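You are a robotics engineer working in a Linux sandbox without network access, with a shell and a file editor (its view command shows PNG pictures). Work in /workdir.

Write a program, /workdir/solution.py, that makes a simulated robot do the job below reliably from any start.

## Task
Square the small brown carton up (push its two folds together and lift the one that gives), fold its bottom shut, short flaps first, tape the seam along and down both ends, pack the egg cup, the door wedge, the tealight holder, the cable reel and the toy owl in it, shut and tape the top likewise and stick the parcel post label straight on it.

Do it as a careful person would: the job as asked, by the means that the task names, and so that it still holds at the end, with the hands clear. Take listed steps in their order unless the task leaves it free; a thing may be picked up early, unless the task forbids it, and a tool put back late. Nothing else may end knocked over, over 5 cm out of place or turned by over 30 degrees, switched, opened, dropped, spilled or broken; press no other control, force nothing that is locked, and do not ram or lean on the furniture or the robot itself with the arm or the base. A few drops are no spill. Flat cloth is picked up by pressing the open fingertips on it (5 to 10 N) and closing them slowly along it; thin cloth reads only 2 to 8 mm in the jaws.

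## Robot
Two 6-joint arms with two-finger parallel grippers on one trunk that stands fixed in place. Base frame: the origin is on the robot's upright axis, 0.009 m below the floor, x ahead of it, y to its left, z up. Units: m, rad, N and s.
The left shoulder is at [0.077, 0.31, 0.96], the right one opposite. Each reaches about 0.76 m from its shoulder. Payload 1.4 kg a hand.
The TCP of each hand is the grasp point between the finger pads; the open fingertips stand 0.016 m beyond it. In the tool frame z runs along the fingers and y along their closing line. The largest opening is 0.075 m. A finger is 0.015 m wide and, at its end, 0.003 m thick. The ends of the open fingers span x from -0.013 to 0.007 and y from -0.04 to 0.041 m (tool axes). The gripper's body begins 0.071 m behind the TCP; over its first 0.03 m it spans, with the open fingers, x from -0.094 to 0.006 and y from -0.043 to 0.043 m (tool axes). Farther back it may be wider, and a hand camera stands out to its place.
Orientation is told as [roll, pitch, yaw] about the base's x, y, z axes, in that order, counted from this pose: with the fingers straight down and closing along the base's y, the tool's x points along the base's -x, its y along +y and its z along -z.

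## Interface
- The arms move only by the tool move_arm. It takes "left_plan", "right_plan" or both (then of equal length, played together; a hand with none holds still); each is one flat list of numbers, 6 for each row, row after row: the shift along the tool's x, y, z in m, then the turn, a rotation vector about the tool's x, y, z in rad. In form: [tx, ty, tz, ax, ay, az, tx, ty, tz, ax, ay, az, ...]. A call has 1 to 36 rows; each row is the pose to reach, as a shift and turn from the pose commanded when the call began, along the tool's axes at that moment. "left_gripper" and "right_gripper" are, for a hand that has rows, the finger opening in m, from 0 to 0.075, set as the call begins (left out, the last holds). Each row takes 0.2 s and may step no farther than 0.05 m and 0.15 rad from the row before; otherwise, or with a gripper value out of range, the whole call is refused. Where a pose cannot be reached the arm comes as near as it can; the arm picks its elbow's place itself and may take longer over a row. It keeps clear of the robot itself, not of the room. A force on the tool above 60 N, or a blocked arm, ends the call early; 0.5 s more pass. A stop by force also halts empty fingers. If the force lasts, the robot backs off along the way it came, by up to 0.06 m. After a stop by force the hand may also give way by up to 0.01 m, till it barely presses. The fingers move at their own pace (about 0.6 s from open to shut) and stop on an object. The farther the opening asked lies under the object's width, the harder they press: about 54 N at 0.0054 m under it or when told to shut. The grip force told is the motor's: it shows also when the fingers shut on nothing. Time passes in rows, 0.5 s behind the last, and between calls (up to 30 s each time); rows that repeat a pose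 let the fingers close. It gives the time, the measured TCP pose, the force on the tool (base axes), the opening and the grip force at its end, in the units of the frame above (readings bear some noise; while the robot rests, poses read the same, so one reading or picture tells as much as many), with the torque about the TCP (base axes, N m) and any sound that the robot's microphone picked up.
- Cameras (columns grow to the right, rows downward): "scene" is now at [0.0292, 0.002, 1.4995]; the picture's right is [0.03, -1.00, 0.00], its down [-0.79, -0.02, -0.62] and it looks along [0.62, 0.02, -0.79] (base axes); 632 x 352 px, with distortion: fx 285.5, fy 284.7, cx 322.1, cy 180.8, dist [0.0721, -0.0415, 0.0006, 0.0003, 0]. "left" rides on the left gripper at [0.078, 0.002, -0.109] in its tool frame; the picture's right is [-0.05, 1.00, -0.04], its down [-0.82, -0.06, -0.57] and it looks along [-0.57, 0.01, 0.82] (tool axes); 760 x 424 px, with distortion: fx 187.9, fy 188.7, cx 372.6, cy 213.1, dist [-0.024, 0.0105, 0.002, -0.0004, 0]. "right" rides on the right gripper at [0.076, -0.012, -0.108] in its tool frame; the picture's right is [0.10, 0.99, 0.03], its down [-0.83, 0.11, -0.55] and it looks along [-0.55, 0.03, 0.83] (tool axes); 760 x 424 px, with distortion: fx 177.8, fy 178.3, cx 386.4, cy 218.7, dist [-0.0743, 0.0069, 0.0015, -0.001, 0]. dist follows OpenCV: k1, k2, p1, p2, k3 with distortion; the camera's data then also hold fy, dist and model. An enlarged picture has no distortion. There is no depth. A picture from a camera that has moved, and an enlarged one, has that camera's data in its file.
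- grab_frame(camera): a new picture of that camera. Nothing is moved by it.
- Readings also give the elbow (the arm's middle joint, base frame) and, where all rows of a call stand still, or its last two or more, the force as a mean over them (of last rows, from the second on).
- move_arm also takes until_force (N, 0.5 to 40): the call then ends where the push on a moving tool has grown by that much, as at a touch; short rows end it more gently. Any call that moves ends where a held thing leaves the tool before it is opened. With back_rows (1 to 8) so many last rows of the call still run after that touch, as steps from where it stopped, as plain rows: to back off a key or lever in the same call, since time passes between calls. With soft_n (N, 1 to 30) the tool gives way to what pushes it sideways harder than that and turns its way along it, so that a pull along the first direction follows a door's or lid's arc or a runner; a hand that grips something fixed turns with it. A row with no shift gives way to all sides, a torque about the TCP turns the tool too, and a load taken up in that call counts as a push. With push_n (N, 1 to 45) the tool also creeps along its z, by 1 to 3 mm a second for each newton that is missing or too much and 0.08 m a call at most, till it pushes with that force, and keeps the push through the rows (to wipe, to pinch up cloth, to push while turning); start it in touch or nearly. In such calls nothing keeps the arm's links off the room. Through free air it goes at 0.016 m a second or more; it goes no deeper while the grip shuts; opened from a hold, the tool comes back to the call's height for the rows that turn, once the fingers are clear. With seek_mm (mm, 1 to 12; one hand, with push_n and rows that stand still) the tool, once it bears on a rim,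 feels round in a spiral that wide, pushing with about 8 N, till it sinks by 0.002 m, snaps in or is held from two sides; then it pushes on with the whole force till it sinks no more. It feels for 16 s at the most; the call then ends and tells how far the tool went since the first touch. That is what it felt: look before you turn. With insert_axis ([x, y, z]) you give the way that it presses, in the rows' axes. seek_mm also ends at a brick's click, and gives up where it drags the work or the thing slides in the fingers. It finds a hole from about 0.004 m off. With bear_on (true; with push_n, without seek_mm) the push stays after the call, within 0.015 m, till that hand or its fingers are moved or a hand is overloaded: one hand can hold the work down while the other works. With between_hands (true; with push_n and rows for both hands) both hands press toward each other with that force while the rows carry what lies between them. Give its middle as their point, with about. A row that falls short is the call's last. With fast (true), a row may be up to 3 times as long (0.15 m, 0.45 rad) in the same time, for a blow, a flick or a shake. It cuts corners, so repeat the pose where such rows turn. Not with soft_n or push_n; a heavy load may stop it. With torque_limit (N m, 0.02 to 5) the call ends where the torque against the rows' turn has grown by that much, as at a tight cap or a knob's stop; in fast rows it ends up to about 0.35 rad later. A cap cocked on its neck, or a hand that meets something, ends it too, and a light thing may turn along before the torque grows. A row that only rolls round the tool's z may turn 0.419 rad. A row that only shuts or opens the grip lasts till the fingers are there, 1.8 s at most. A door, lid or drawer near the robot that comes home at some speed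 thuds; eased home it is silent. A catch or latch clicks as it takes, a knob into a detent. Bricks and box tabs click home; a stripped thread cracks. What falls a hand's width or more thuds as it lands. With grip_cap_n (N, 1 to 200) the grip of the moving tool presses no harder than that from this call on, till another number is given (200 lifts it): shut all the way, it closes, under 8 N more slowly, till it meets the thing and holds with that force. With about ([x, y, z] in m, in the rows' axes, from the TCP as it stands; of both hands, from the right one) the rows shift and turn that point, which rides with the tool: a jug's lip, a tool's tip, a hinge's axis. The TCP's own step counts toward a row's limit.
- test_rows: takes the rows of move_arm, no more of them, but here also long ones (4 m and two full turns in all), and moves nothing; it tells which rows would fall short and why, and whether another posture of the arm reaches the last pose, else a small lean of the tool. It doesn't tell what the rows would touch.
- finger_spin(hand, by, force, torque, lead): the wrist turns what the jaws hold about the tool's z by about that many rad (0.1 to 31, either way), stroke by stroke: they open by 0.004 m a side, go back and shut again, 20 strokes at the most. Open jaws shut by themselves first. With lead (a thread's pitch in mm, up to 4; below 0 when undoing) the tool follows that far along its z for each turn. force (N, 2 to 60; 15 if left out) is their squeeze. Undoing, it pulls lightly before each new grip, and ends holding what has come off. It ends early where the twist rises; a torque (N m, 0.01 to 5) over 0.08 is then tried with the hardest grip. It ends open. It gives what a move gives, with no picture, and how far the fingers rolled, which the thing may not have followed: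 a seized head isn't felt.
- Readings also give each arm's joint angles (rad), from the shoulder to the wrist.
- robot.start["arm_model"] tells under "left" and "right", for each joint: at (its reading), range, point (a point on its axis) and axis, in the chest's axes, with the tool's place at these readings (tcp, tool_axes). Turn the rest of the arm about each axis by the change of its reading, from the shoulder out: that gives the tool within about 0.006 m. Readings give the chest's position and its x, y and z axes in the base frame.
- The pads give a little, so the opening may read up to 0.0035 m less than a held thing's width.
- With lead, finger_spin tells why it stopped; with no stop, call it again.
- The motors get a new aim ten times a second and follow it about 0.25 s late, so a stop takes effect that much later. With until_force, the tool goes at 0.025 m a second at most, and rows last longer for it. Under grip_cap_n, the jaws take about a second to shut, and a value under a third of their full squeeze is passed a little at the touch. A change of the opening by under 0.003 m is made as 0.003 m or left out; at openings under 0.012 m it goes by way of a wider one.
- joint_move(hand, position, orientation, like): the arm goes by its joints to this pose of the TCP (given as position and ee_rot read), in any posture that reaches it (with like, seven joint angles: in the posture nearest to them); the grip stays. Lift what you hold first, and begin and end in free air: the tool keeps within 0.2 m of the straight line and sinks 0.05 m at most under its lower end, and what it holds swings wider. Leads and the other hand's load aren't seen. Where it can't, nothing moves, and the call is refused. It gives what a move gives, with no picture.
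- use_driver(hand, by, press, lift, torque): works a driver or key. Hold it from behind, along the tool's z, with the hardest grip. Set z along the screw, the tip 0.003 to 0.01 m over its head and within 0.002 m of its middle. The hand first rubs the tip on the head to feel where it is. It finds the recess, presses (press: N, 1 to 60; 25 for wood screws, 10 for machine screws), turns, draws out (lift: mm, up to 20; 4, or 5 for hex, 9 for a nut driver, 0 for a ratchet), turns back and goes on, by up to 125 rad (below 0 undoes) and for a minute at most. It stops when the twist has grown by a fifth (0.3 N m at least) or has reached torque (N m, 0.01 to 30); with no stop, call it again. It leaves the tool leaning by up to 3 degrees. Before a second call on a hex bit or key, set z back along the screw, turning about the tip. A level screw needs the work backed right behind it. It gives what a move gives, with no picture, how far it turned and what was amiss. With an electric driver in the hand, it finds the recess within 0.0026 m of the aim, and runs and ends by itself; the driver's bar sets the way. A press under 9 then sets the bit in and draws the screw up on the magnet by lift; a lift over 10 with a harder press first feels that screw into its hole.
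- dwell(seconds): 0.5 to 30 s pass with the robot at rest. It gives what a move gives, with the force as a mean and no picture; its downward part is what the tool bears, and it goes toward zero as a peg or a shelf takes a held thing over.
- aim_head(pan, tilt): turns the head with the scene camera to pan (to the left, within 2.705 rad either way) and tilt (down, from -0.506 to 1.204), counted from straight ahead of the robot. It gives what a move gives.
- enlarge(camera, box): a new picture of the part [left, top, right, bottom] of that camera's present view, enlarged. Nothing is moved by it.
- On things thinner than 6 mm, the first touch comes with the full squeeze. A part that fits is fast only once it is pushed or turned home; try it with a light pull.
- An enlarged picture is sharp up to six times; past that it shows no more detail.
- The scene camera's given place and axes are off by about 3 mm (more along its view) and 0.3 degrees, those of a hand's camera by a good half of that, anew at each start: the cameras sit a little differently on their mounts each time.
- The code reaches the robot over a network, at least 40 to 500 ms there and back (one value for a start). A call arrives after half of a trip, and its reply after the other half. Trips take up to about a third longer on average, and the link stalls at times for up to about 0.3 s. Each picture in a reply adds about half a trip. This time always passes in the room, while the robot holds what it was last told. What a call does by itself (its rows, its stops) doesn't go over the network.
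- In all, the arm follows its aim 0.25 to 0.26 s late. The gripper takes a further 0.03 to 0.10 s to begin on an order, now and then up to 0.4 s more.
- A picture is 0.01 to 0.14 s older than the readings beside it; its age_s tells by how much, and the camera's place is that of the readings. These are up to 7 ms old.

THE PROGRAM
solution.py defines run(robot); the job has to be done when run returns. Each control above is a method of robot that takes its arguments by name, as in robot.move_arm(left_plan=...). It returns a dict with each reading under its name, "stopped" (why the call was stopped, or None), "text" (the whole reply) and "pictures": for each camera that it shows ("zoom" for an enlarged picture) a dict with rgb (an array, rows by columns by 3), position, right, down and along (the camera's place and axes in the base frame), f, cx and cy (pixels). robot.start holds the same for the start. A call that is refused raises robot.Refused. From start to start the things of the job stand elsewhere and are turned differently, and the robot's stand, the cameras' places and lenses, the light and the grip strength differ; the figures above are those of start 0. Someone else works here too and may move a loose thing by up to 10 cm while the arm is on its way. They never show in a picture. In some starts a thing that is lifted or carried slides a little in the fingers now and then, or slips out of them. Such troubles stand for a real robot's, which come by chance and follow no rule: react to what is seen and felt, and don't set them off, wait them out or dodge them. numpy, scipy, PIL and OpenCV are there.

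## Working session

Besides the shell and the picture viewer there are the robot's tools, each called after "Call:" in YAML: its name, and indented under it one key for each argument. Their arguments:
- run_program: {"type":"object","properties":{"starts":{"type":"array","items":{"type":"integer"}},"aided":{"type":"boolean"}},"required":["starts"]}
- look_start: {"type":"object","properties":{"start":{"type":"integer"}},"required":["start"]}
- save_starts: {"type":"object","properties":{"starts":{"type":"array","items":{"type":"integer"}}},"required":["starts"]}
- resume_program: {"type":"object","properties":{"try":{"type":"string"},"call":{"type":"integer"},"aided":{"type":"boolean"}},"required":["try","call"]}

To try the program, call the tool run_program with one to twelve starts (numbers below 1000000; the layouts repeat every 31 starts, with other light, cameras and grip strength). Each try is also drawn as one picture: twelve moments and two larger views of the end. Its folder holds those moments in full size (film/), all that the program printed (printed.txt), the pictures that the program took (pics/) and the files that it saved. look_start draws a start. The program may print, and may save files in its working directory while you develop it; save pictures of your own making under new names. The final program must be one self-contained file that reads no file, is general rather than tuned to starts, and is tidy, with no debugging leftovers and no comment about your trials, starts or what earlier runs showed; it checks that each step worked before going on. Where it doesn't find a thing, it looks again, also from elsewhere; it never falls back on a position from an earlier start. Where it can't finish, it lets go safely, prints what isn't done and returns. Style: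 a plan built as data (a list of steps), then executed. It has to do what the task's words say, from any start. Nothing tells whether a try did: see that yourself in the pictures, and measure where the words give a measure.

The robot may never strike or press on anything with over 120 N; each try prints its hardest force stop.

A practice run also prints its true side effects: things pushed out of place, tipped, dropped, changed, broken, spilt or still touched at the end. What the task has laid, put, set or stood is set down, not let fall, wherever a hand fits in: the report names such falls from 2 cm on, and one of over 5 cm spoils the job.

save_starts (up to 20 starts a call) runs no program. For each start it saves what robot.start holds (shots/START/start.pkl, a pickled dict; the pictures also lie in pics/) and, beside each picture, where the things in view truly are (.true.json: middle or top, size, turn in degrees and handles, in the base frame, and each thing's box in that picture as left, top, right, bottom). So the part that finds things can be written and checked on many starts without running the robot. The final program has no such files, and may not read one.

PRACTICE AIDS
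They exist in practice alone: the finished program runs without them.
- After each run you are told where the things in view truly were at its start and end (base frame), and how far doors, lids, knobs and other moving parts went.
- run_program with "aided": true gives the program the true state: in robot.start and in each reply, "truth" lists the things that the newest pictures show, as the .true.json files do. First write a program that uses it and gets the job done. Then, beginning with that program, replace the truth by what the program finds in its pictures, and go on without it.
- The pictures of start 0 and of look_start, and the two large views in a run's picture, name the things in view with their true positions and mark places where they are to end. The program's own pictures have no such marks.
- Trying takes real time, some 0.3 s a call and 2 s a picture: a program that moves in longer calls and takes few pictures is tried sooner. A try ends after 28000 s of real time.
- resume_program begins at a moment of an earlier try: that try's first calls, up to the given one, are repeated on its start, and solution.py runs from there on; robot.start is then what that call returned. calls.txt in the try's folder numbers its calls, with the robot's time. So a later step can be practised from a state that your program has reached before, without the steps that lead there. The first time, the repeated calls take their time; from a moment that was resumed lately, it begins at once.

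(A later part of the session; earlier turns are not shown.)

```bash
cd /workdir; cat src/kin.py src/rig.py
```

```text
import copy
import itertools
import math

import cv2
import numpy as np
from scipy.optimize import least_squares
from scipy.spatial.transform import Rotation

# ---------------------------------------------------------------- geometry

AHEAD, LEFT, UP = np.eye(3)
R_DOWN = np.diag([-1.0, 1.0, -1.0])
DEG = math.pi / 180
HANDS = ('left', 'right')
OTHER = {'left': 'right', 'right': 'left'}


class Failed(Exception):
    """A step could not be done."""


def vec(*a):
    return np.array(a, float)


def norm(v):
    return np.linalg.norm(v, axis=-1)


def unit(v):
    v = np.asarray(v, float)
    return v / np.maximum(norm(v), 1e-12)[..., None]


def rotv(v):
    return cv2.Rodrigues(np.asarray(v, float))[0]


def rot(axis, angle):
    return rotv(np.asarray(axis, float) * float(angle))


def rlog(R):
    return Rotation.from_matrix(R).as_rotvec()


def spins(axis, angles):
    """Rotations about one coordinate axis, for an array of angles."""
    i, j = (axis + 1) % 3, (axis + 2) % 3
    R = np.zeros(np.shape(angles) + (3, 3))
    R[..., axis, axis] = 1
    R[..., i, i] = R[..., j, j] = np.cos(angles)
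    R[..., j, i] = np.sin(angles)
    R[..., i, j] = -R[..., j, i]
    return R


def from_rpy(rpy):
    return Rotation.from_euler('xyz', rpy).as_matrix() @ R_DOWN


def to_rpy(R):
    return Rotation.from_matrix(R @ R_DOWN).as_euler('xyz')


def axes(z, x):
    """Tool axes with the fingers along z and the camera's side toward x."""
    z = unit(z)
    y = unit(np.cross(z, x))
    return np.column_stack([np.cross(y, z), y, z])


def heading(yaw):
    return vec(math.cos(yaw), math.sin(yaw), 0)


def bearing(v):
    return math.atan2(v[1], v[0])


def leaning(toward, tilt):
    """The downward direction, tilted toward a level one."""
    return math.sin(tilt) * np.asarray(toward) - math.cos(tilt) * UP


def wrap(angle, period=2 * math.pi):
    return (angle + period / 2) % period - period / 2


class Pose:
    """A place and three axes (the columns of R)."""

    def __init__(self, p, R=None):
        self.p = np.array(p, float)
        self.R = np.eye(3) if R is None else np.array(R, float)

    def __mul__(self, other):
        return Pose(self.p + self.R @ other.p, self.R @ other.R)

    def inv(self):
        return Pose(-self.R.T @ self.p, self.R.T)

    def at(self, *local):
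        return np.asarray(local[0] if len(local) == 1 else local, float) @ self.R.T + self.p

    def local(self, points):
        return (np.asarray(points, float) - self.p) @ self.R

    def moved(self, shift):
        return Pose(self.p + shift, self.R)

    def back(self, distance):
        return Pose(self.p - distance * self.R[:, 2], self.R)

    def turned(self, axis, angle, about=None):
        R = rot(axis, angle)
        about = self.p if about is None else about
        return Pose(about + R @ (self.p - about), R @ self.R)

    def toward(self, other, share):
        return Pose(self.p + share * (other.p - self.p), rotv(share * rlog(other.R @ self.R.T)) @ self.R)

    def angle_to(self, other):
        return float(norm(rlog(other.R @ self.R.T)))


class Box:
    """A block, given by the pose of its middle and its half sizes."""
    SIGNS = np.array(list(itertools.product((-1, 1), repeat=3)), float)

    def __init__(self, pose, half):
        self.pose, self.half = pose, np.array(half, float)

    def corners(self):
        return self.pose.at(self.SIGNS * self.half)

    def distance(self, points):
        d = np.abs(self.pose.local(points)) - self.half
        return norm(np.maximum(d, 0)) + np.minimum(d.max(-1), 0)


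# ---------------------------------------------------------------- the arms

class Arm:
    """An arm's kinematics. Its joints: swivel, shoulder, elbow, wrist pitch, wrist yaw and roll."""
    LINKS = np.array([[0.02, 0, 0], [0, 0, 0.264], [0.245, 0, 0.06], [0, 0, -0.074], [0, 0, 0], [-0.044, 0, -0.1663]])
    SHAFTS = (2, 1, 1, 1, 0, 2)
    ZERO = vec(0, 0, 1, 1, 0, 0) * math.pi / 2
    LOW = vec(-2.5, -1.536, 0.035, -1.536, -1.536, -2.059)
    HIGH = vec(2.5, 2.059, 3.054, 1.536, 1.536, 2.059)
    STIFFNESS = vec(80, 80, 80, 10, 10, 10)
    # balls (x, y, z, radius) that cover a finger and the rest of the hand, in the tool's axes
    FINGER = np.array([[0, .002, .011, .006], [-.004, .003, -.001, .009], [-.001, .006, -.018, .010],
                       [-.018, .005, -.014, .010], [-.005, .009, -.036, .013], [-.033, .008, -.03, .012],
                       [-.008, .014, -.058, .016], [-.048, .012, -.048, .014], [-.072, .014, -.066, .016]])
    HAND = np.array([[x, y, -.088, .02] for x in (-.008, -.043, -.078) for y in (-.027, 0, .027)] +
                    [[-.044, 0, -.12, .032], [-.044, 0, -.166, .045], [.015, 0, -.125, .012],
                     [.045, 0, -.125, .012], [.085, 0, -.122, .028]])

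    def __init__(self, hand):
        self.side = 1 if hand == 'right' else -1
        self.shift = np.zeros(3)

    @property
    def base(self):
        return vec(0.06, -0.3 * self.side, 0.96) + self.shift

    def joints(self, reading):
        s = self.side
        return vec(s * reading[0], reading[1], reading[3], reading[4], s * (math.pi / 2 - reading[5]), -s * reading[6])

    def chain(self, q):
        """The tool's place and axes, and each joint's place and shaft; q may be an array of postures."""
        q = np.asarray(q, float) - self.ZERO
        p, R = self.base + np.zeros(q.shape[:-1] + (3,)), np.eye(3)
        points, shafts = [], []
        for i, shaft in enumerate(self.SHAFTS):
            R = R @ spins(shaft, q[..., i])
            points.append(p)
            shafts.append(R[..., shaft])
            p = p + R @ self.LINKS[i]
        return p, R @ R_DOWN, np.stack(points, -2), np.stack(shafts, -2)

    def forward(self, q):
        return Pose(*self.chain(q)[:2])

    def inverse(self, poses):
        """The postures for a list of poses, and the room (rad) that each has to the arm's limits."""
        return self.solve(np.array([pose.p for pose in poses]), np.array([pose.R for pose in poses]))

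    def solve(self, p, R):
        R = R @ R_DOWN
        wrist = p - R @ self.LINKS[5] - self.base
        swivel = np.arctan2(wrist[:, 1], wrist[:, 0])
        M = spins(2, -swivel) @ R
        pitch = wrap(np.arctan2(M[:, 0, 2], M[:, 2, 2]) + 1.0) - 1.0
        link = -self.LINKS[3, 2]
        out = norm(wrist[:, :2]) - self.LINKS[0, 0] + link * np.sin(pitch)
        up = wrist[:, 2] + link * np.cos(pitch)
        upper, fore = self.LINKS[1, 2], norm(self.LINKS[2])
        cosine = (out ** 2 + up ** 2 - upper ** 2 - fore ** 2) / (2 * upper * fore)
        bend = np.arccos(np.clip(cosine, -1, 1))
        shoulder = np.arctan2(out, up) - np.arctan2(fore * np.sin(bend), upper + fore * np.cos(bend))
        elbow = bend + math.atan2(self.LINKS[2, 2], self.LINKS[2, 0])
        q = np.column_stack([swivel, shoulder, elbow, pitch + math.pi - shoulder - elbow,
                             -np.arcsin(np.clip(M[:, 1, 2], -1, 1)), np.arctan2(M[:, 1, 0], M[:, 1, 1])])
        stretch = 8 * (upper + fore - np.hypot(out, up))
        return q, np.minimum(np.minimum(q - self.LOW, self.HIGH - q).min(1), stretch)

    def torques(self, q, force, point):
        """What the joints must give for the tool to exert this force at a point given in its own axes."""
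        p, R, points, shafts = self.chain(q)
        at = p + np.einsum('...ij,...j->...i', R, point)
        return np.einsum('...ji,...i->...j', np.cross(shafts, at[..., None, :] - points), force)

    def balls(self, q, opening, held=None):
        """Middles and radii of balls that cover the fingers (first), the hand, what it holds and the links."""
        p, R, points, _ = self.chain(q)
        finger = self.FINGER + [0, opening / 2, 0, 0]
        local = np.vstack([finger, finger * [1, -1, 1, 1], self.HAND] + ([] if held is None else [held]))
        middles = [p[..., None, :] + np.einsum('...ij,kj->...ki', R, local[:, :3])]
        for joint, shares in ((1, (0.5, 0.75, 1.0)), (2, (0.25, 0.5, 0.75, 1.0))):
            a, b = points[..., joint, None, :], points[..., joint + 1, None, :]
            middles.append(a + vec(*shares)[:, None] * (b - a))
        return np.concatenate(middles, -2), np.r_[local[:, 3], .045, .045, .06, .065, .05, .04, .045]
from kin import *  # LOCAL


class View:
    """A picture with its camera."""

    def __init__(self, d):
        self.rgb = np.ascontiguousarray(d['rgb']).astype(np.uint8)
        u, _, vt = np.linalg.svd(np.column_stack([d['right'], d['down'], d['along']]))
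        self.pose = Pose(d['position'], u @ vt)
        self.K = np.array([[d['f'], 0, d['cx'] - 0.5], [0, d.get('fy', d['f']), d['cy'] - 0.5], [0, 0, 1.0]])
        self.dist = np.array(d.get('dist', np.zeros(5)), float)
        self.h, self.w = self.rgb.shape[:2]

    def project(self, points, pose=None):
        c = (pose or self.pose).local(points)
        z = np.maximum(c[..., 2], 1e-4)
        x, y = c[..., 0] / z, c[..., 1] / z
        k1, k2, p1, p2, k3 = self.dist
        r2 = np.minimum(x * x + y * y, 6.0)
        g = 1 + r2 * (k1 + r2 * (k2 + r2 * k3))
        xd = x * g + 2 * p1 * x * y + p2 * (r2 + 2 * x * x)
        yd = y * g + p1 * (r2 + 2 * y * y) + 2 * p2 * x * y
        return np.stack([self.K[0, 0] * xd + self.K[0, 2], self.K[1, 1] * yd + self.K[1, 2]], -1)

    def shows(self, points, rim=4):
        uv = self.project(points)
        return (self.pose.local(points)[..., 2] > 0.02) & np.all((uv > rim) & (uv < [self.w - rim, self.h - rim]), -1)

    def rays(self, pixels):
        pixels = np.asarray(pixels, float)
        n = cv2.undistortPointsIter(pixels.reshape(-1, 1, 2), self.K, self.dist, None, None,
                                    (cv2.TERM_CRITERIA_COUNT, 30, 0)).reshape(-1, 2)
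        return (np.c_[n, np.ones(len(n))] @ self.pose.R.T).reshape(pixels.shape[:-1] + (3,))

    def on_level(self, pixels, z):
        d = self.rays(pixels)
        return self.pose.p + d * ((z - self.pose.p[2]) / d[..., 2])[..., None]


class Aim(Pose):
    """A pose of the tool, with the force that it is to exert at a point given in its own axes."""

    def __init__(self, pose, force=None, point=None):
        super().__init__(pose.p, pose.R)
        self.force = np.array(getattr(pose, 'force', (0, 0, 0)) if force is None else force, float)
        self.point = np.array(getattr(pose, 'point', (0, 0, 0.013)) if point is None else point, float)

    def toward(self, other, share):
        return Aim(super().toward(other, share), self.force + share * (other.force - self.force), other.point)


class Rig:
    """The robot's controls, in true poses of the base frame."""

    def __init__(self, robot):
        self.robot = robot
        self.now = robot.start
        self.arm = {h: Arm(h) for h in HANDS}
        self.offset = {h: np.zeros(6) for h in HANDS}
        self.lens = {h: Pose(np.zeros(3)) for h in HANDS}
        self.payload = {h: (0.0, np.zeros(3)) for h in HANDS}
        self.held = {h: None for h in HANDS}
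        self.obstacles = {'stand': [Box(Pose([0.045, 0, 0.6]), (0.115, 0.41, 0.295)),
                                    Box(Pose([-0.04, 0, 1.2]), (0.05, 0.05, 0.4))]}
        self.sent = {h: self.reading(h) for h in HANDS}
        self.aim = {h: Aim(self.pose(h)) for h in HANDS}

    def reading(self, hand):
        return Pose(self.now[hand + '_position'], from_rpy(self.now[hand + '_ee_rot']))

    def read_joints(self, hand):
        return self.arm[hand].joints(self.now[hand + '_joint angles'])

    def joints(self, hand):
        return self.read_joints(hand) + self.offset[hand]

    def pose(self, hand):
        return self.arm[hand].forward(self.joints(hand))

    def width(self, hand):
        return self.now[hand + '_gripper_width']

    def force(self, hand):
        return np.array(self.now[hand + '_wrist_force'])

    def call(self, name, **arguments):
        reply = getattr(self.robot, name)(**arguments)
        if 'left_position' in reply:
            self.now = reply
        return reply

    def look(self, camera, box=None):
        """A new picture, or an enlarged part of it."""
        if box is None:
            view = View(self.call('grab_frame', camera=camera)['pictures'][camera])
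        else:
            view = View(self.call('enlarge', camera=camera, box=[int(round(b)) for b in box])['pictures']['zoom'])
        if camera in HANDS:
            view.mount = self.reading(camera).inv() * view.pose
            view.pose = self.pose(camera) * self.lens[camera] * view.mount
        view.arms = tuple(np.concatenate(part) for part in zip(*(self.balls(h) for h in HANDS)))
        return view

    def balls(self, hand, q=None, opening=None):
        return self.arm[hand].balls(self.joints(hand) if q is None else q,
                                    self.width(hand) if opening is None else opening, self.held[hand])

    def room(self, hand, q, opening=None, ignore=(), other=None):
        """For each of these postures, how far the arm stays from the obstacles, the other arm and itself."""
        middles, radii = self.balls(hand, q, opening)
        gaps = [box.distance(middles) for name, boxes in self.obstacles.items() if name not in ignore for box in boxes]
        if 'arm' not in ignore:
            theirs, sizes = self.balls(OTHER[hand], other)
            gaps.append((norm(middles[:, :, None] - theirs[..., None, :, :]) - sizes).min(-1))
        own = norm(middles[:, 31:-7, None] - middles[:, None, -7:-2]) - radii[31:-7, None] - radii[-7:-2]
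        return np.minimum((np.min(gaps, 0) - radii).min(1), own.min((1, 2)) + 0.02)

    def route(self, hand, start, goal, opening=None, margin=0.02):
        """Postures that lead from start to goal clear of everything: two random trees, then short cuts."""
        ends = np.array([start, goal])
        at_ends = np.minimum(self.room(hand, ends, opening) - 0.002, margin)
        weights = vec(1, 1, 1, 0.6, 0.6, 0.4)

        def line(a, b):
            return np.linspace(a, b, 2 + int(np.abs((b - a) * weights).sum() / 0.06))

        def clear(a, b):
            q = line(a, b)
            need = (at_ends + 0.04 * norm((q[:, None] - ends) * weights)).min(1)
            return np.all(self.room(hand, q, opening) >= np.minimum(need, margin))

        random = np.random.default_rng(0)
        low, high = np.maximum(Arm.LOW + [0, .3, .5, .1, .1, .1], ends.min(0) - 0.9), np.minimum(Arm.HIGH - .1, ends.max(0) + 0.9)
        trees, way = ([[start]], [[goal]]), [start, goal] if clear(start, goal) else None
        for attempt in range(0 if way else 1500):
            mine, theirs = trees if attempt % 2 else trees[::-1]
            target = low + (high - low) * random.random(6)
            branch = min(mine, key=lambda b: norm((b[-1] - target) * weights))
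            new = branch[-1] + (target - branch[-1]) * min(1, random.uniform(0.1, 0.6) / norm((target - branch[-1]) * weights))
            if clear(branch[-1], new):
                mine.append(branch + [new])
                facing = min(theirs, key=lambda b: norm((b[-1] - new) * weights))
                if clear(new, facing[-1]):
                    way = (mine[-1] + facing[::-1])[::1 if attempt % 2 else -1]
                    break
        if way is None:
            raise Failed('the %s arm finds no free way' % hand)
        for _ in range(40 if len(way) > 2 else 0):
            i, j = sorted(random.choice(len(way) - 1, 2, replace=False))
            a, b = (way[k] + random.random() * (way[k + 1] - way[k]) for k in (i, j))
            if clear(a, b):
                way[i + 1:j + 1] = [a, b]
        return np.vstack([np.linspace(a, b, 2 + int(np.abs(b - a).max() / 0.1))[1:] for a, b in zip(way, way[1:])])

    def travel(self, hand, goal, opening=None):
        """Goes through free air to a pose, and sets the fingers on the way."""
        arm = self.arm[hand]
        q, slack = arm.inverse([self.aim[hand], goal])
        if slack[1] < 0:
            raise Failed('the %s arm cannot reach there' % hand)
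        way = self.route(hand, q[0], q[1], max(self.width(hand), opening or 0))
        path = [arm.forward(posture) for posture in way[:-1]] + [goal]
        stopped = self.move({hand: path}, None if opening is None else {hand: opening}, step=0.048, turn=0.14, rest=1)
        if stopped:
            raise Failed('the %s arm was stopped on its way: %s' % (hand, stopped))

    def commands(self, hand, aims):
        """The poses to send so that the soft joints come to rest at these aims."""
        arm = self.arm[hand]
        q, slack = arm.inverse(aims)
        if slack.min() < -0.05:
            raise Failed('the %s arm cannot reach there' % hand)
        weight, middle = self.payload[hand]
        torques = arm.torques(q, np.array([a.force for a in aims]), np.array([a.point for a in aims]))
        torques += arm.torques(q, weight * UP, middle)
        q = q - self.offset[hand] + torques / arm.STIFFNESS
        q = np.clip(q, arm.LOW + [.01, .01, .3, .01, .01, .01], arm.HIGH - 0.01)
        return [Pose(p - arm.shift, R) for p, R in zip(*arm.chain(q)[:2])]

    def jump(self, hand, pose):
        """Goes to a pose by the joints; this also tells exactly what the arm was last sent."""
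        sent = self.commands(hand, [Aim(pose)])[0]
        self.call('joint_move', hand=hand, position=sent.p.tolist(), orientation=to_rpy(sent.R).tolist())
        self.sent[hand], self.aim[hand] = sent, Aim(pose)

    def move(self, paths, grips=None, step=0.03, turn=0.12, rest=0, **options):
        """Plays the hands' lists of aims together; tells why it stopped, if it did."""
        paths = {h: [Aim(a) for a in (p if isinstance(p, list) else [p])] for h, p in paths.items()}
        rows = {h: [] for h in paths}
        last = {h: self.aim[h] for h in paths}
        for i in range(max(len(p) for p in paths.values())):
            goal = {h: p[min(i, len(p) - 1)] for h, p in paths.items()}
            for h, part in self.divide(last, goal, step, turn).items():
                rows[h] += part
            last = goal
        rows = {h: self.commands(h, rows[h]) for h in paths}
        sends = {h: [self.sent[h]] for h in paths}
        for goal in zip(*rows.values()):
            for h, part in self.divide({h: sends[h][-1] for h in paths}, dict(zip(rows, goal)), 0.048, 0.14).items():
                sends[h] += part
        sends = {h: s[1:] + s[-1:] * rest for h, s in sends.items()}
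        for first in range(0, len(sends[h]), 36):
            arguments = dict(options)
            for h in paths:
                steps = [self.sent[h].inv() * s for s in sends[h][first:first + 36]]
                arguments[h + '_plan'] = [float(v) for s in steps for v in (*s.p, *rlog(s.R))]
                if grips and h in grips and first == 0:
                    arguments[h + '_gripper'] = float(grips[h])
            reply = self.call('move_arm', **arguments)
            stopped = reply['stopped'] or ('out of reach' if 'out of reach' in reply['text'] else None)
            for h in paths:
                self.sent[h] = self.reading(h) if stopped else sends[h][first:first + 36][-1]
                self.aim[h] = Aim(self.pose(h)) if stopped else last[h]
            if stopped:
                return stopped
        return None

    @staticmethod
    def divide(starts, goals, step, turn):
        """Equally many rows for each hand, none longer than this step and turn."""
        n = max(max(norm(goals[h].p - starts[h].p) / step, starts[h].angle_to(goals[h]) / turn,
                    norm(Aim(goals[h]).force - Aim(starts[h]).force) / 2.5) for h in goals)
        n = max(1, math.ceil(n - 1e-6))
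        return {h: [starts[h].toward(goals[h], (k + 1) / n) for k in range(n)] for h in goals}

    def grip(self, hand, width, rows=4, **options):
        return self.move({hand: [self.aim[hand]] * rows}, {hand: width}, **options)
```

```bash
cd /workdir; cat exp/base.py; cat exp/e11.py
```

```text
ROLLER=vec(.235,-.033,0)
GUN_BALLS=np.array([[x,0,0,.021] for x in (-.045,-.015,.015,.05)]+[[.129+.028*math.cos(a),.0265+.028*math.sin(a),0,.033] for a in np.arange(6)*math.pi/3]+[[.19,-.015,-.005,.026],[.225,-.025,.012,.02],[.225,-.025,-.012,.02]])
def gun_boxes(G): return [Box(G*Pose([.005,0,0]),(.066,.013,.018)),Box(G*Pose([.125,.0265,0]),(.057,.053,.029)),Box(G*Pose([.21,-.015,0]),(.04,.032,.029))]
def gun_at(roller,d,al):
    n=np.cross(UP,d); x=rot(n,al)@-UP; R=np.column_stack([x,np.cross(n,x),n]); return Pose(roller-R@ROLLER,R)
def grasp(phi,rev,gx):
    z=vec(math.sin(phi),0,-math.cos(phi)); return Pose([gx,0,-0.006],axes(z,[1 if rev else -1,0,0]))
def tip(p,z,x):
    R=axes(z,x); return Pose(p-0.016*R[:,2],R)
def tbox(t,extra=0): return Box(Pose(vec(*t['centre'])+[0,0,extra/2],rot(UP,t['yaw']*DEG)),vec(*t['size'])/2+[0,0,extra/2])
def true_gun(g):
    t=g.T['blue tape gun']; return Pose(t['handles'][0],rot(UP,t['yaw']*DEG))
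def hold(g,K):
    if K is None: g.payload['right']=(0,np.zeros(3)); g.held['right']=None
    else: g.payload['right']=(5.2,K.local([.1,.01,0])); g.held['right']=np.c_[K.local(GUN_BALLS[:,:3]),GUN_BALLS[:,3]]; g.obstacles.pop('gun',None)
def begin(robot):
    g=Rig(robot)
    for h in HANDS: g.jump(h,PARK[h])
    g.call('aim_head',pan=-0.3,tilt=1.0); v=g.look('scene'); g.wide=v
    c=g.T['carton']; zt=c['centre'][2]-0.00175
    x0=np.r_[(vec(*c['centre'])+0.075*heading(c['yaw']*DEG))[:2],zt,c['yaw']*DEG]
    C=flat_carton(*x0)
    g.obstacles['table']=[Box(Pose([0.7,0,zt-0.3]),(.6,1.2,.3))]
    g.obstacles['things']=[Box(Pose([0.7,0,zt]),(.6,1.2,.08))]
    g.obstacles['back']=[Box(Pose([0.9,0,zt]),(.2,1.2,.3))]
    for h in HANDS: calibrate(g,h,C,zt)
    del g.obstacles['things']
    for n,e in (('label feeder',0),('order tray',0.04)):
        if n in g.T: g.obstacles[n]=[tbox(g.T[n],e)]
    if 'blue tape gun' in g.T: g.obstacles['gun']=gun_boxes(true_gun(g))
    g.zt=zt; g.C=C
    checkpoint(g,g,'calibrated')
    return g
def again(robot,run,n):
    g=restore(run,n); g.robot=robot; return g
def peek(g,P,half=0.25):
    v=zoom_at(g,'scene',P,g.wide.K[0,0]*half,g.wide); v.pose=v.pose.moved(getattr(g,'bias',0)); return v
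def regrip_gun(g):
    G=true_gun(g); K=grasp(10*DEG,0,0.02)
    g.travel('right',(G*K).back(0.08),0.06); g.move({'right':G*K},step=0.015,rest=1); g.grip('right',0,5,grip_cap_n=200); hold(g,K)
    G2=Pose([0.37,-0.60,G.p[2]],rot(UP,-116*DEG))
    g.move({'right':[(G*K).moved(0.03*UP),(G2*K).moved(0.03*UP)]},step=0.02); g.move({'right':G2*K},step=0.01); hold(g,None); g.move({'right':G2*K},rest=2)
    g.grip('right',0.06); g.move({'right':(G2*K).back(0.08)}); g.obstacles['gun']=gun_boxes(G2)
    g.look('right'); log(G2,g.T['blue tape gun'])
    g.G2=G2
def take_gun(g):
    G2=g.G2; K=g.K=grasp(5*DEG,1,0.03)
    g.travel('right',(G2*K).back(0.08),0.06); g.move({'right':G2*K},step=0.015,rest=1); g.grip('right',0,5,grip_cap_n=200); hold(g,K)
    g.move({'right':(G2*K).moved(0.08*UP)},step=0.015,rest=1)
def choose(g,hand,options,opening=0.0,ignore=('carton','arm'),what=''):
    """options: (cost, poses, value)"""
    n=len(options[0][1]); q,slack=g.arm[hand].inverse([p for o in options for p in o[1]])
    room=g.room(hand,q,opening,ignore).reshape(-1,n).min(1); slack=slack.reshape(-1,n).min(1)
    score=np.minimum(slack/0.25,1)+np.minimum(room/0.02,1)-np.array([o[0] for o in options])-10*(slack<0.02)
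    i=int(score.argmax()); log('choose',what,hand,options[i][2],'slack %.2f room %.3f'%(slack[i],room[i])); return options[i][2]
def locate(g,C,tag=''):
    v=peek(g,C.pose.p,0.42)
    def make(x):
        c=Carton(Pose(C.pose.p+vec(x[0],x[1],0),rotv([x[4],x[5],x[2]])@C.pose.R),C.corner+x[3],C.flaps+x[6:].reshape(2,4))
        B=c.panels(); dz=(g.zt-min(b.pose.p[2]-np.abs(b.pose.R[2])@b.half for b in B))*UP
        c.pose=c.pose.moved(dz)
        for b in B: b.pose.p+=dz
        return c,B
    x,s=fit_outline([v],g.zt,lambda x:make(x)[1],np.r_[.02,.02,.15,.15,.01,.01,[.1]*8],(0.07,0.04,0.02,0.01,0.005))
    c=make(x)[0]; g.C=c; g.obstacles['carton']=c.panels()
    log('locate',tag,c.pose.p,'yaw %.1f corner %.1f'%(bearing(c.pose.R[:,0])/DEG,c.corner/DEG),np.round(c.flaps/DEG).ravel(),'%.2f'%s,'| front',c.panels()[9].pose.p,g.T['carton']['centre'],g.T['carton']['yaw'],angles(g))
    return c
def square(g):
    u,v=g.C.pose.R[:,0],g.C.pose.R[:,2]; O=vec(*g.C.pose.p[:2],g.zt)-0.185*u
    def L(a,psi,tilt):
        d=rot(UP,psi*DEG)@u; return tip(O-(0.003+0.007*math.sin(psi*DEG))*u+0.002*UP,leaning(d,(tilt+max(0,a-90)/45*(60-tilt))*DEG),np.cross(d,UP))
    def R(a,psi):
        d=rot(UP,-psi*DEG)@-u; return tip(O+(0.223+0.15*math.cos(a*DEG)+a*0.00005)*u+(0.15*math.sin(a*DEG)+max(0,a-60)*0.00012)*UP,leaning(d,(35+a*0.1)*DEG),np.cross(UP,d))
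    ign=('carton','arm','table')
    pl=choose(g,'left',[(abs(p)/100+abs(t-40)/40,[L(2,p,t).moved(-0.012*u),L(135,p,t)],(p,t)) for p in range(0,41,10) for t in (30,35,40,45)],0,ign)
    pr=choose(g,'right',[(abs(p)/100,[R(2,p).moved(0.012*u),R(2,p).moved(0.05*UP),R(45,p),R(90,p),R(135,p)],(p,)) for p in range(0,41,10)],0.01,ign)
    l0,r0=L(2,*pl),R(2,*pr)
    g.travel('left',l0.moved(-0.012*u+0.04*UP),0); g.travel('right',r0.moved(0.012*u+0.04*UP),0.01)
    g.move({'left':[l0.moved(-0.012*u),Aim(l0.moved(-0.012*u),-2.5*UP),Aim(l0.moved(0.01*u),-2.5*UP)],'right':[r0.moved(0.012*u),Aim(r0.moved(0.012*u),-2*UP),Aim(r0.moved(-0.012*u),-2*UP)]},step=0.008,rest=1)
    g.move({'left':Aim(l0,6*u-9*UP),'right':Aim(r0,-7*u-3*UP)},step=0.008,rest=2)
    def show(t): a,b=(g.pose(h).at(0,0,0.016)-O for h in HANDS); log('>>',t,angles(g),np.round([a@u,a[2],b@u,b[2],norm(b-a)],4),np.round([g.force(h)@u for h in HANDS],1))
    def go(seq): g.move({'left':[Aim(L(a,*pl),0.8*f*u-(9 if a<60 else 4)*UP) for a,f in seq],'right':[Aim(R(a,*pr),-f*u) for a,f in seq]},step=0.01,rest=2); show(seq[-1])
    g.look('scene'); show('squeeze')
    go([(6,10),(10,13),(12,17)]); go([(20,13),(30,9),(40,6),(50,4)])
    if g.T['left wall']['now']<20: raise Failed('flat')
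    go([(a,2) for a in range(60,81,10)])
    for T in (1,30,60):
        go([(a,1) for a in range(80,131,10)]+[(135,1.5)])
        for _ in range(max(1,T//30)): g.call('dwell',seconds=min(T,30))
        go([(a,0) for a in range(130,89,-10)])
        P=g.aim['right']; g.move({'right':P.moved(0.07*u)},rest=3); show('free')
    g.move({'left':g.aim['left'].moved(-0.02*u+0.03*UP)})
    g.C=Carton(Pose(O+0.11*u+0.0785*UP,g.C.pose.R),90*DEG); locate(g,g.C)
def turn(g,angle,goal,driver='left',height=0.0,yaw=0.0,F=5):
    """about the long axis, near side up for angle>0; ends with its middle at goal"""
    C=g.C; u=C.pose.R[:,0]*np.sign(-C.pose.R[1,0]); v=np.cross(UP,u); S=np.linspace(0,1,9 if abs(angle)<2 else 17)
    corners=np.vstack([b.corners() for b in C.panels()])-C.pose.p; E={'left':u,'right':-u}
    def carton(s,lift=0.012):
        R=rot(UP,yaw*s)@rot(-u,angle*s); p=C.pose.p+s*(goal-C.pose.p); p[2]=g.zt-(corners@R.T)[:,2].min()+lift
        return Pose(p,R)
    def drive(s,lift,spin,t0,t1):
        e=E[driver]; x=rot(-u,spin*DEG)@-UP; t=(t0+s*(t1-t0))*DEG
        return carton(s,lift)*tip(-e*(0.1135+0.006*abs(math.sin(t)))+height*UP,e*math.cos(t)+x*math.sin(t),x)
    def pivot(s,lift,az,tilt,roll):
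        e=E[OTHER[driver]]; z=leaning(heading(az*DEG+yaw*s),tilt*DEG); R=axes(z,rot(z,roll*DEG)@-UP)
        en=rot(UP,yaw*s)@e
        return tip(carton(s,lift).at(-e*0.1135+height*UP)-R[:,0]*0.005*np.sign(R[:,0]@en)-R[:,1]*0.002*np.sign(R[:,1]@en),z,R[:,0])
    def keys(f,h,*a): return [f(0,0,*a).moved(-0.025*E[h])]+[f(s,0,*a) for s in S[::2]]+[f(1,0,*a).moved(-0.025*E[h])]
    pd=choose(g,driver,[((abs(a)+abs(b)+abs(a-b))/400,keys(drive,driver,sp,a,b),(sp,a,b)) for sp in range(-180,180,15) for a in (-35,-18,0,18,35) for b in (-35,-18,0,18,35)],0.045)
    o=OTHER[driver]; opts=[]; B=np.vstack([Arm.FINGER[2:],Arm.FINGER[2:]*[1,-1,1,1],Arm.HAND])
    for a in itertools.product(range(-150,151,15),(40,55,70,85),range(-90,91,30)):
        P=pivot(0,0,*a)
        if ((P.at(B[:,:3])-C.pose.p)@E[o]+B[:,3]).max()<-0.1135: opts.append((1-P.R[:,2]@E[o],keys(pivot,o,*a),a))
    pp=choose(g,o,opts)
    grip=lambda h,s,lift=0.012: drive(s,lift,*pd) if h==driver else pivot(s,lift,*pp)
    e=lambda h,s: rot(UP,yaw*s)@E[h]
    for h in HANDS: g.travel(h,grip(h,0,0).moved(-0.025*E[h]),0.045*(h==driver))
    g.move({h:[grip(h,0,0).moved(0.003*E[h]),Aim(grip(h,0,0),F*E[h])] for h in HANDS},step=0.008,rest=2)
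    g.look('left'); g.look('right')
    for part in S[:,None]:
        g.move({h:[Aim(grip(h,s),F*e(h,s)+0.5*UP) for s in part] for h in HANDS},step=0.012,turn=0.08,rest=1); peek(g,C.pose.p,0.42); log(angles(g),[g.force(h) for h in HANDS],g.T['carton']['tilt'],g.T['carton']['centre'],[g.pose(h).p-g.aim[h].p for h in HANDS])
    g.move({h:Aim(grip(h,1,0),F*e(h,1)) for h in HANDS},step=0.005,rest=1)
    g.move({h:[grip(h,1,0),grip(h,1,0).moved(-0.025*e(h,1))] for h in HANDS},step=0.008)
    end=carton(1,0); locate(g,Carton(Pose(end.p,end.R@C.pose.R),C.corner,C.flaps),'turned')

def slide(g,goal):
    C=g.C.pose; d=unit((C.p-g.arm['right'].base)*[1,1,0]); v=C.R[:,2]
    a=tip(C.p+0.005*UP,leaning(v,20*DEG),-v); b=goal.pose*C.inv()*a
    g.travel('right',a.moved(0.04*UP),0.075); g.move({'right':[a,Aim(a,-6*UP)]},step=0.01,rest=1)
    g.move({'right':Aim(b,-6*UP)},step=0.012,turn=0.05,rest=1); g.move({'right':[b,b.moved(0.05*UP)]},step=0.015)
    g.travel('right',PARK['right'])
    x0=np.r_[goal.pose.p[:2],g.zt,bearing(goal.pose.R[:,0])]; v=peek(g,goal.pose.p,0.4)
    x,s=fit_outline([v],g.zt,lambda x:flat_carton(*(x0+x)).panels(),vec(.02,.02,1e-6,.1),(0.06,0.02,0.008,0.004))
    g.C=flat_carton(*(x0+x)); log('slid',x,s,g.C.panels()[9].pose.p,g.T['carton']['centre'])
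    g.bias=vec(*g.T['carton']['centre'])-g.C.panels()[9].pose.p; g.C.pose=g.C.pose.moved(g.bias)
def state(g,tag=''):
    c=g.T['carton']; log('>>',tag,angles(g),c['centre'],c['yaw'],c['tilt'],*[g.force(h) for h in HANDS])
def stand(g,goal):
    C=g.C; u,v=C.pose.R[:,0],C.pose.R[:,2]; E0=C.pose.p+0.1262*v-0.0785*UP; E1=vec(*goal[:2],g.zt)-0.0785*v
    def hand(E,th,b,psi,side,off=0):
        f=-v*math.cos(b*DEG)+UP*math.sin(b*DEG); z=-f*math.cos(psi*DEG)+u*math.sin(psi*DEG)
        return Pose(E+rot(-u,th*DEG)@(-0.234*v+(0.1553+off)*UP),axes(z,side*u))
    def keys(b0,b1,psi,side):
        P=hand(E0,0,b0,psi,side); Q=hand(E1,90,b1,psi,side)
        return [P.moved(-0.05*v),P,hand(E0-0.08*v,b0,b0,psi,side).moved(0.005*UP),hand((E0+2*E1)/3,45,45,psi,side).moved(0.01*UP),hand(E1,b1,b1,psi,side).moved(0.012*UP),Q,Q.moved(0.045*UP)]
    best=None
    for h in HANDS:
        o=[(b0/100+(90-b1)/100+abs(psi)/200,keys(b0,b1,psi,side),(b0,b1,psi,side)) for b0 in (0,12,25) for b1 in (60,65,70,80) for psi in range(-50,51,10) for side in (1,-1) if psi*side<=20]
        p=choose(g,h,o,0.04); K=keys(*p); q,s=g.arm[h].inverse(K); sc=min(s.min()/0.25,1)+min(g.room(h,q,0.04,('carton','arm')).min()/0.02,1)
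        if best is None or sc>best[0]: best=(sc,h,p)
    _,h,p=best; K=keys(*p)
    g.travel(OTHER[h],PARK[OTHER[h]]); g.travel(h,K[0],0.05); g.move({h:K[1]},step=0.015,rest=1)
    g.move({h:[K[1]]*6},{h:0},grip_cap_n=25); state(g,g.width(h))
    g.move({h:K[2:5]},step=0.015,turn=0.08,rest=3); peek(g,C.pose.p,0.5); state(g,g.width(h))
    g.move({h:K[4].moved(-0.012*UP)},step=0.005,rest=1); g.grip(h,0.05); peek(g,C.pose.p,0.5); state(g)
    g.move({h:[hand(E1,t,*p[1:]) for t in np.linspace(p[1],90,5)]},step=0.01,rest=2); peek(g,C.pose.p,0.5); state(g)
    g.move({h:K[-1]},step=0.015); state(g)
    g.C=Carton(Pose(vec(*goal[:2],g.zt+0.126),rot(-u,90*DEG)@C.pose.R),C.corner); g.obstacles['carton']=g.C.panels()
    g.travel(h,PARK[h]); locate(g,g.C)
def with_flaps(C,end,d):
    f=C.flaps.copy()
    for i,a in d.items(): f[end,i]=a*DEG
    return Carton(C.pose,C.corner,f)
def on_flap(C,end,i,a,r=0.058,along=0.0,gap=0.0):
    b=with_flaps(C,end,{i:a}).panels()[3*i+1+end]
    return b.pose.at(along,-(0.00175+0.006+gap),(2*end-1)*(r-0.0378)),b.pose.R[:,1]
def fold(g,end,I,A,along=0.0,r=0.058):
    C=g.C; sc=lambda a: with_flaps(C,end,{j:a for j in I.values()}).panels()
    W,_=steer(g,{h:[touching(*on_flap(C,end,i,a,r,along),sc(a)) for a in A] for h,i in I.items()})
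    def P(h,a,gap=0,F=0):
        k=np.interp(a,A,range(len(A))); j=min(int(k),len(A)-2); R=W[h][j].toward(W[h][j+1],k-j).R
        p,n=on_flap(C,end,I[h],a,r,along,gap); return Aim(Pose(p-R@TIP,R),F*n)
    return P
def run(robot):
    g=again(robot,'035',170); C=g.C; K=g.K
    u=unit(C.pose.R[:,0]*[1,1,0]); d=-u; v=np.cross(UP,u); M=C.pose.p+0.0523*UP
    def R(s,z,al,F=(0,0)): return Aim(gun_at(M+s*d+z*UP,d,al*DEG)*K,F[0]*d+F[1]*UP,K.local(ROLLER))
    A=-0.1135-0.0125
    def show(tag,c=0):
        p=(g.pose('right')*K.inv()).at(ROLLER)-M; peek(g,M+c*d,0.36); state(g,(tag,np.round([p@d,p@v,p[2]],4)))
    go=lambda *p,**k: g.move({'right':list(p)},step=0.008,turn=0.06,rest=2)
    go(R(A,-0.055,-25),R(A,-0.055,-25,(4,0)),R(A,-0.01,-25,(4,0)),R(A+0.003,0.005,-25,(2,0)),R(A+0.01,0.02,-20),R(-0.104,0.018,-10)); show('over')
    go(R(-0.104,0.0125,0),R(-0.104,0.0125,0,(0,-8))); show('down')
    go(R(-0.02,0.0125,0,(0,-8))); show('mid'); checkpoint(g,g,'mid')
    L=Pose(g.aim['left'].p,g.aim['left'].R); g.move({'left':[L,L.moved(0.03*UP+0.03*d)]},step=0.01); show('free')
    g.travel('left',tip(M+0.36*d+0.16*v+0.06*UP,leaning(heading(-100*DEG),50*DEG),-UP)); g.look('left')
    go(R(0.04,0.0125,20,(0,-8)),R(0.10,0.0125,48,(0,-8))); show('end',0.05); g.look('left'); checkpoint(g,g,'end')
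    go(R(0.112,0.0125,50,(0,-2)),R(0.122,0.009,50),R(-A,0,50),R(-A-0.004,-0.025,52)); show('B',0.08); g.look('left')
    go(R(-A-0.008,-0.055,52)); show('B',0.08); g.look('left'); checkpoint(g,g,'B')
    go(R(-A,-0.055,25)); show('cut',0.08); g.look('left')
    go(R(-A+0.03,-0.065,20)); show('off',0.08); g.look('left')
```

```bash
cd /workdir; cat src/see.py src/calib.py src/touch.py
```

```text
from rig import *  # LOCAL

# ---------------------------------------------------------------- the carton and how it is seen


class Carton:
    """The carton about its middle: x along it, z toward its top. Flaps: [bottom, top][-x, +x, -y, +y]."""
    LENGTH, WIDTH, HEIGHT, FLAP, BOARD = 0.22, 0.15, 0.101, 0.0757, 0.0035

    def __init__(self, pose, corner=2 * DEG, flaps=None):
        self.pose, self.corner = pose, corner
        self.flaps = np.zeros((2, 4)) if flaps is None else np.array(flaps, float)

    def panels(self):
        """Each wall, followed by its bottom flap and its top flap."""
        along = vec(self.LENGTH / 2, 0, 0)
        across = self.WIDTH / 2 * vec(-math.cos(self.corner), math.sin(self.corner), 0)
        boxes = []
        for i, (middle, span) in enumerate(((-along, -across), (along, across), (-across, along), (across, -along))):
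            x = unit(span)
            out = np.cross(x, UP)
            wall = self.pose * Pose(middle + out * self.BOARD / 2, np.column_stack([x, -out, UP]))
            rim = self.HEIGHT / 2 - (self.BOARD if i < 2 else 0)
            boxes.append(Box(wall, (norm(span), self.BOARD / 2, rim)))
            for end, angle in zip((-1, 1), self.flaps[:, i]):
                flap = wall * Pose(end * rim * UP, rot(AHEAD, -end * angle)) * Pose(end * self.FLAP / 2 * UP)
                boxes.append(Box(flap, (norm(span) - 0.003, self.BOARD / 2, self.FLAP / 2)))
        return boxes


def ray_depths(eye, rays, boxes):
    """How far along each ray it meets the first of these boxes."""
    nearest = np.full(len(rays), np.inf)
    for box in boxes:
        start, d = box.pose.local(eye), rays @ box.pose.R + 1e-12
        a, b = (-box.half - start) / d, (box.half - start) / d
        enter, leave = np.minimum(a, b).max(1), np.maximum(a, b).min(1)
        nearest = np.where((enter < leave) & (enter > 0), np.minimum(nearest, enter), nearest)
    return nearest


def hidden(view, points):
    """Which points the robot's arms hide in this picture."""
    middles, radii = view.arms
    d, m = points - view.pose.p, middles - view.pose.p
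    along = unit(d) @ m.T
    return ((norm(m) ** 2 - along ** 2 < (radii + 0.004) ** 2) & (along > 0) & (along < norm(d)[:, None])
            & (norm(m) > radii + 0.04)).any(1)


def sample(image, pixels):
    pixels = np.asarray(pixels, np.float32)
    flat = pixels.reshape(len(pixels), -1, 2)
    values = cv2.remap(image, flat[..., 0], flat[..., 1], cv2.INTER_LINEAR, borderMode=cv2.BORDER_REPLICATE)
    return values.reshape(pixels.shape[:-1] + image.shape[2:])


def table_colour(view, level):
    points = np.array([(x, y, level) for x in np.arange(0.36, 0.9, 0.015) for y in np.arange(-0.65, 0.4, 0.015)])
    points = points[view.shows(points) & ~hidden(view, points)]
    colours = sample(view.rgb, view.project(points)) + 1.0 if len(points) > 20 else view.rgb[::8, ::8].reshape(-1, 3) + 1.0
    tint = colours[:, 0] / colours[:, 2]
    return np.median(colours[np.abs(tint - np.percentile(tint, 25)) < 0.08], 0)


def warmth(view, level):
    """A picture that is bright on cardboard and about zero on the table and all that is grey."""
    if not hasattr(view, 'warm'):
        grey = table_colour(view, level)
        rgb = cv2.GaussianBlur(view.rgb.astype(np.float32), (0, 0), 0.7)
        view.warm = rgb[..., 0] - np.float32(grey[0] / grey[2]) * rgb[..., 2]
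    return view.warm


def outline(view, boxes, spacing=0.008):
    """Points of the boxes' silhouette: each one's box, its place on that box and the outward way in the picture."""
    owners, places, tangents, outward = [], [], [], []
    for k, box in enumerate(boxes):
        eye = box.pose.local(view.pose.p)
        for axis, si, sj in itertools.product((0, 2), (-1, 1), (-1, 1)):
            i, j = (axis + 1) % 3, (axis + 2) % 3
            if (si * eye[i] > box.half[i]) != (sj * eye[j] > box.half[j]):
                n = max(2, int(2 * box.half[axis] / spacing))
                edge = np.zeros((n, 3))
                edge[:, axis], edge[:, i], edge[:, j] = (np.arange(n) * 2 + 1) / n - 1, si, sj
                owners += [k] * n
                places.append(edge * box.half)
                tangents += [box.pose.R[:, axis]] * n
                outward += [si * box.pose.R[:, i] + sj * box.pose.R[:, j]] * n
    owners, places = np.array(owners), np.vstack(places)
    points = on_boxes(boxes, owners, places)
    pixels = view.project(points)
    normals = unit(view.project(points + 1e-4 * np.array(tangents)) - pixels) @ [[0, 1], [-1, 0]]
    normals *= np.sign(((view.project(points + 1e-4 * np.array(outward)) - pixels) * normals).sum(1))[:, None]
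    keep = view.shows(points) & ~hidden(view, points)
    for gap in (0.3, 2, 5):
        keep &= np.isinf(ray_depths(view.pose.p, view.rays(pixels + gap * normals), boxes))
    return owners[keep], places[keep], normals[keep]


def on_boxes(boxes, owners, places):
    R, p = np.array([b.pose.R for b in boxes]), np.array([b.pose.p for b in boxes])
    return np.einsum('nij,nj->ni', R[owners], places) + p[owners]


def match_outline(view, image, boxes, reach):
    """Seeks, within this many pixels of the silhouette, where the picture falls off to the background."""
    owners, places, normals = outline(view, boxes)
    if not len(owners):
        return owners, places, normals, normals, 0
    pixels = view.project(on_boxes(boxes, owners, places))
    half = int(np.clip(reach / 4, 2, 6))
    steps = np.arange(-int(reach) - half - 1, int(reach) + half + 2)
    profiles = sample(image, pixels[:, None] + steps[:, None] * normals[:, None])
    level = max(np.percentile(profiles[:, :half], 60), 8.0)
    profiles = np.clip(profiles / level, -0.15, 1.4)
    kernel = np.r_[np.ones(half), 0, -np.ones(half)].astype(np.float32) / half
    fall = cv2.filter2D(profiles, -1, kernel[None])[:, half:-half]
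    steps = steps[half:-half]
    best = (fall * (1 - 0.4 * (steps / reach) ** 2))[:, 1:-1].argmax(1) + 1
    a, b, c = (fall[np.arange(len(fall)), best + k] for k in (-1, 0, 1))
    shift = steps[best] + np.clip((c - a) / (2 * (b - np.minimum(a, c)) + 1e-6), -0.5, 0.5)
    good = (b > 0.3) & (b >= a) & (b >= c)
    return owners[good], places[good], normals[good], (pixels + shift[:, None] * normals)[good], len(good)


def misfit(view, boxes, match):
    owners, places, normals, pixels, _ = match
    return ((view.project(on_boxes(boxes, owners, places)) - pixels) * normals).sum(1)


def fit_outline(views, level, model, spreads, reaches):
    """Varies model(x), which gives boxes and may set the views' poses, till it fits the pictures' cardboard.

    Gives x and the share of the silhouette that fits. Reaches are in rad."""
    x = np.zeros(len(spreads))
    for reach in reaches:
        boxes = model(x * spreads)
        matches = [match_outline(v, warmth(v, level), boxes, max(3.0, reach * v.K[0, 0])) for v in views]

        def residuals(x):
            boxes = model(x * spreads)
            return np.concatenate([misfit(v, boxes, m) / v.K[0, 0] for v, m in zip(views, matches)]) / (reach / 6)

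        for _ in range(3):
            r = residuals(x)
            J = np.column_stack([(residuals(x + 1e-3 * e) - r) / 1e-3 for e in np.eye(len(x))])
            dx = np.zeros(len(x))
            for _ in range(4):
                w = 0.25 / (1 + (r + J @ dx) ** 2)
                dx = -np.linalg.solve(J.T @ (w[:, None] * J) + np.eye(len(x)), J.T @ (w * r) + x)
            x = x + dx
    return x * spreads, (np.abs(residuals(x)) < 2).sum() / max(1, sum(m[-1] for m in matches))
from see import *  # LOCAL

# ---------------------------------------------------------------- where the hands truly are

PARK = {'left': Pose([0.10, 0.52, 1.0], from_rpy([0, 0, 1.3])), 'right': Pose([0.10, -0.52, 1.0], from_rpy([0, 0, -1.3]))}


def flat_carton(x, y, level, yaw):
    u = heading(yaw)
    return Carton(Pose([x, y, level + 0.0061], np.column_stack([u, -UP, np.cross(UP, u)])))


def viewing_postures(rig, hand, carton, count):
    """Postures, as unlike as can be, in which the hand's camera sees most of the flat carton's rim from near by."""
    arm, view = rig.arm[hand], View(rig.robot.start['pictures'][hand])
    mount = Pose(rig.robot.start[hand + '_position'], from_rpy(rig.robot.start[hand + '_ee_rot'])).inv() * view.pose
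    rim = carton.pose.at([(u, 0, v) for u in np.linspace(-.185, .185, 7) for v in (-.125, .125)] +
                         [(u, 0, v) for u in (-.185, .185) for v in (-.09, -.03, .03, .09)])
    postures = np.random.default_rng(0).uniform([-1.2, -.5, .8, -1.2, -1.2, -1.8], [1.2, 1.1, 2.6, 1.3, 1.2, 1.8], (12000, 6))
    tips = arm.chain(postures)[0] - carton.pose.p
    postures = postures[(norm(tips) < 0.42) & (tips[:, 2] > 0.1)][:2500]
    good = []
    for q in postures[rig.room(hand, postures, ignore=['arm']) > 0.055]:
        view.pose, view.arms = arm.forward(q) * mount, rig.balls(hand, q)
        away = view.pose.p - carton.pose.p
        if norm(away) < 0.5 and unit(away)[2] > 0.55:
            good.append(((view.shows(rim, 15) & ~hidden(view, rim)).mean() - norm(away), q))
    good = np.array([q for _, q in sorted(good, key=lambda g: -g[0])[:60]])
    if len(good) < count:
        raise Failed('the %s hand finds no place to look at the carton from' % hand)
    picked = [0]
    while len(picked) < count:
        picked.append(norm((good[:, None] - good[picked]) * [2, 2, 2, 1, 1, .7]).min(1).argmax())
    return sorted(good[picked], key=lambda q: q[5])


def fit_arm(hand, views, carton, level):
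    """The joint offsets, shift and camera mount with which all these pictures show the carton where it is."""
    arm, boxes = Arm(hand), carton.panels()

    def model(x):
        arm.shift = x[6:9]
        for view in views:
            view.pose = arm.forward(view.q + x[:6]) * Pose(x[9:12], rotv(x[12:])) * view.mount
            view.arms = arm.balls(view.q + x[:6], view.opening)
        return boxes

    spreads = vec(.008, .01, .012, .04, .025, .04, .012, .008, .01, .002, .002, .002, .003, .003, .003)
    return fit_outline(views, level, model, spreads, (0.2, 0.14, 0.08, 0.05, 0.03, 0.02, 0.015))


def calibrate(rig, hand, carton, level):
    views = []
    for q in viewing_postures(rig, hand, carton, 6):
        rig.travel(hand, rig.arm[hand].forward(q))
        rig.call('dwell', seconds=0.5)
        views.append(rig.look(hand))
        views[-1].q, views[-1].opening = rig.read_joints(hand), rig.width(hand)
    x, share = fit_arm(hand, views, carton, level)
    log('calib', hand, np.round(x[:6] / DEG, 1), np.round(x[6:12] * 1000, 1), share)  # DEV
    if share < 0.6:
        raise Failed('the %s hand does not find the carton where the head saw it' % hand)
    rig.offset[hand], rig.arm[hand].shift, rig.lens[hand] = x[:6], x[6:9], Pose(x[9:12], rotv(x[12:]))
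    rig.aim[hand] = Aim(rig.pose(hand))
    rig.travel(hand, PARK[hand])
from see import *  # LOCAL

# ---------------------------------------------------------------- choosing how to hold the hands

TIP = vec(0, 0, 0.011)
TIP_RADIUS = 0.006


def all_turns(spacing=14 * DEG):
    """Tool axes, evenly spread, with the fingers anywhere from straight down to level."""
    turns = []
    for tilt in np.arange(0.5, 7) * spacing:
        for yaw in np.linspace(-math.pi, math.pi, round(2 * math.pi * math.sin(tilt) / spacing), endpoint=False):
            z = leaning(heading(yaw), tilt)
            turns += [axes(z, rot(z, roll) @ -heading(yaw)) for roll in np.arange(16) * math.pi / 8]
    return np.array(turns)


TURNS = all_turns()


class Stage:
    """The poses among which a hand may choose at one moment, their costs, and the boxes that are about then."""

    def __init__(self, p, R, boxes, opening=0.0, cost=0.0, free=2):
        self.p, self.R, self.boxes, self.opening, self.free = p, R, boxes, opening, free
        self.cost = cost + np.zeros(len(p))


def touching(point, push, boxes):
    """Any pose with the shut fingertips at this point; it is stiffest with the fingers along the push."""
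    return Stage(point - TURNS @ TIP, TURNS, boxes, cost=0.3 * (1 - TURNS[:, :, 2] @ unit(push)))


def shortfall(value, wanted):
    return np.maximum(1 - value / wanted, 0) ** 2


def sift(rig, hand, stage, ignore, keep=400):
    """Keeps a stage's best poses, with their postures, balls and costs."""
    q, slack = rig.arm[hand].solve(stage.p, stage.R)
    kept = np.flatnonzero(slack > 0.02)
    if not len(kept):
        raise Failed('the %s arm cannot reach there' % hand)
    middles, radii = rig.balls(hand, q[kept], stage.opening)
    gaps = np.min([box.distance(middles) for box in stage.boxes], 0) - radii
    gaps[:, np.r_[:stage.free, 9:9 + stage.free]] = 1
    cost = (stage.cost[kept] + 1.5 * shortfall(slack[kept], 0.3) + shortfall(gaps[:, :18].min(1), 0.008) +
            2 * shortfall(gaps[:, 18:].min(1), 0.02) + 2 * shortfall(rig.room(hand, q[kept], stage.opening, ignore), 0.02))
    best = np.argsort(cost)[:keep]
    return dict(p=stage.p[kept][best], R=stage.R[kept][best], q=q[kept][best], cost=cost[best],
                middles=middles[best], radii=radii)


def cheapest(choices, others):
    """The cheapest smooth way through the stages' choices that stays off the other arm's balls."""
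    total, steps = 0, []
    for k, choice in enumerate(choices):
        if k:
            sums = total + 2 * (((choice['q'][:, None] - choices[k - 1]['q']) * [1, .5, .5, 1, 1, .6]) ** 2).sum(-1)
            steps.append(sums.argmin(1))
            total = sums.min(1)
        total = total + choice['cost']
        if others:
            middles, radii = others[k]
            gaps = (norm(choice['middles'][:, :, None] - middles) - radii).min(-1) - choice['radii']
            total = total + 3 * shortfall((gaps + 0.02 * (np.arange(gaps.shape[1]) < 18)).min(1), 0.06)
    picks = [int(total.argmin())]
    for step in steps[::-1]:
        picks.insert(0, step[picks[0]])
    return total.min(), picks


def steer(rig, stages, ignore=()):
    """Picks a pose at each stage for one hand or both; gives them and their mean cost."""
    ignore = ('carton', *ignore) + (('arm',) if len(stages) == 2 else ())
    choices = {h: [sift(rig, h, s, ignore) for s in stages[h]] for h in stages}
    results = []
    for order in itertools.permutations(stages):
        picks, costs, others = {}, {}, None
        for h in order * len(order):
            costs[h], picks[h] = cheapest(choices[h], others)
            others = [(c['middles'][i], c['radii']) for c, i in zip(choices[h], picks[h])]
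        results.append((sum(costs[h] / len(picks[h]) for h in stages), picks))
    cost, picks = min(results, key=lambda r: r[0])
    log('steer %.2f' % cost, {h: np.round([c['cost'][i] for c, i in zip(choices[h], picks[h])], 1) for h in stages})  # DEV
    return {h: [Pose(c['p'][i], c['R'][i]) for c, i in zip(choices[h], picks[h])] for h in stages}, cost
```

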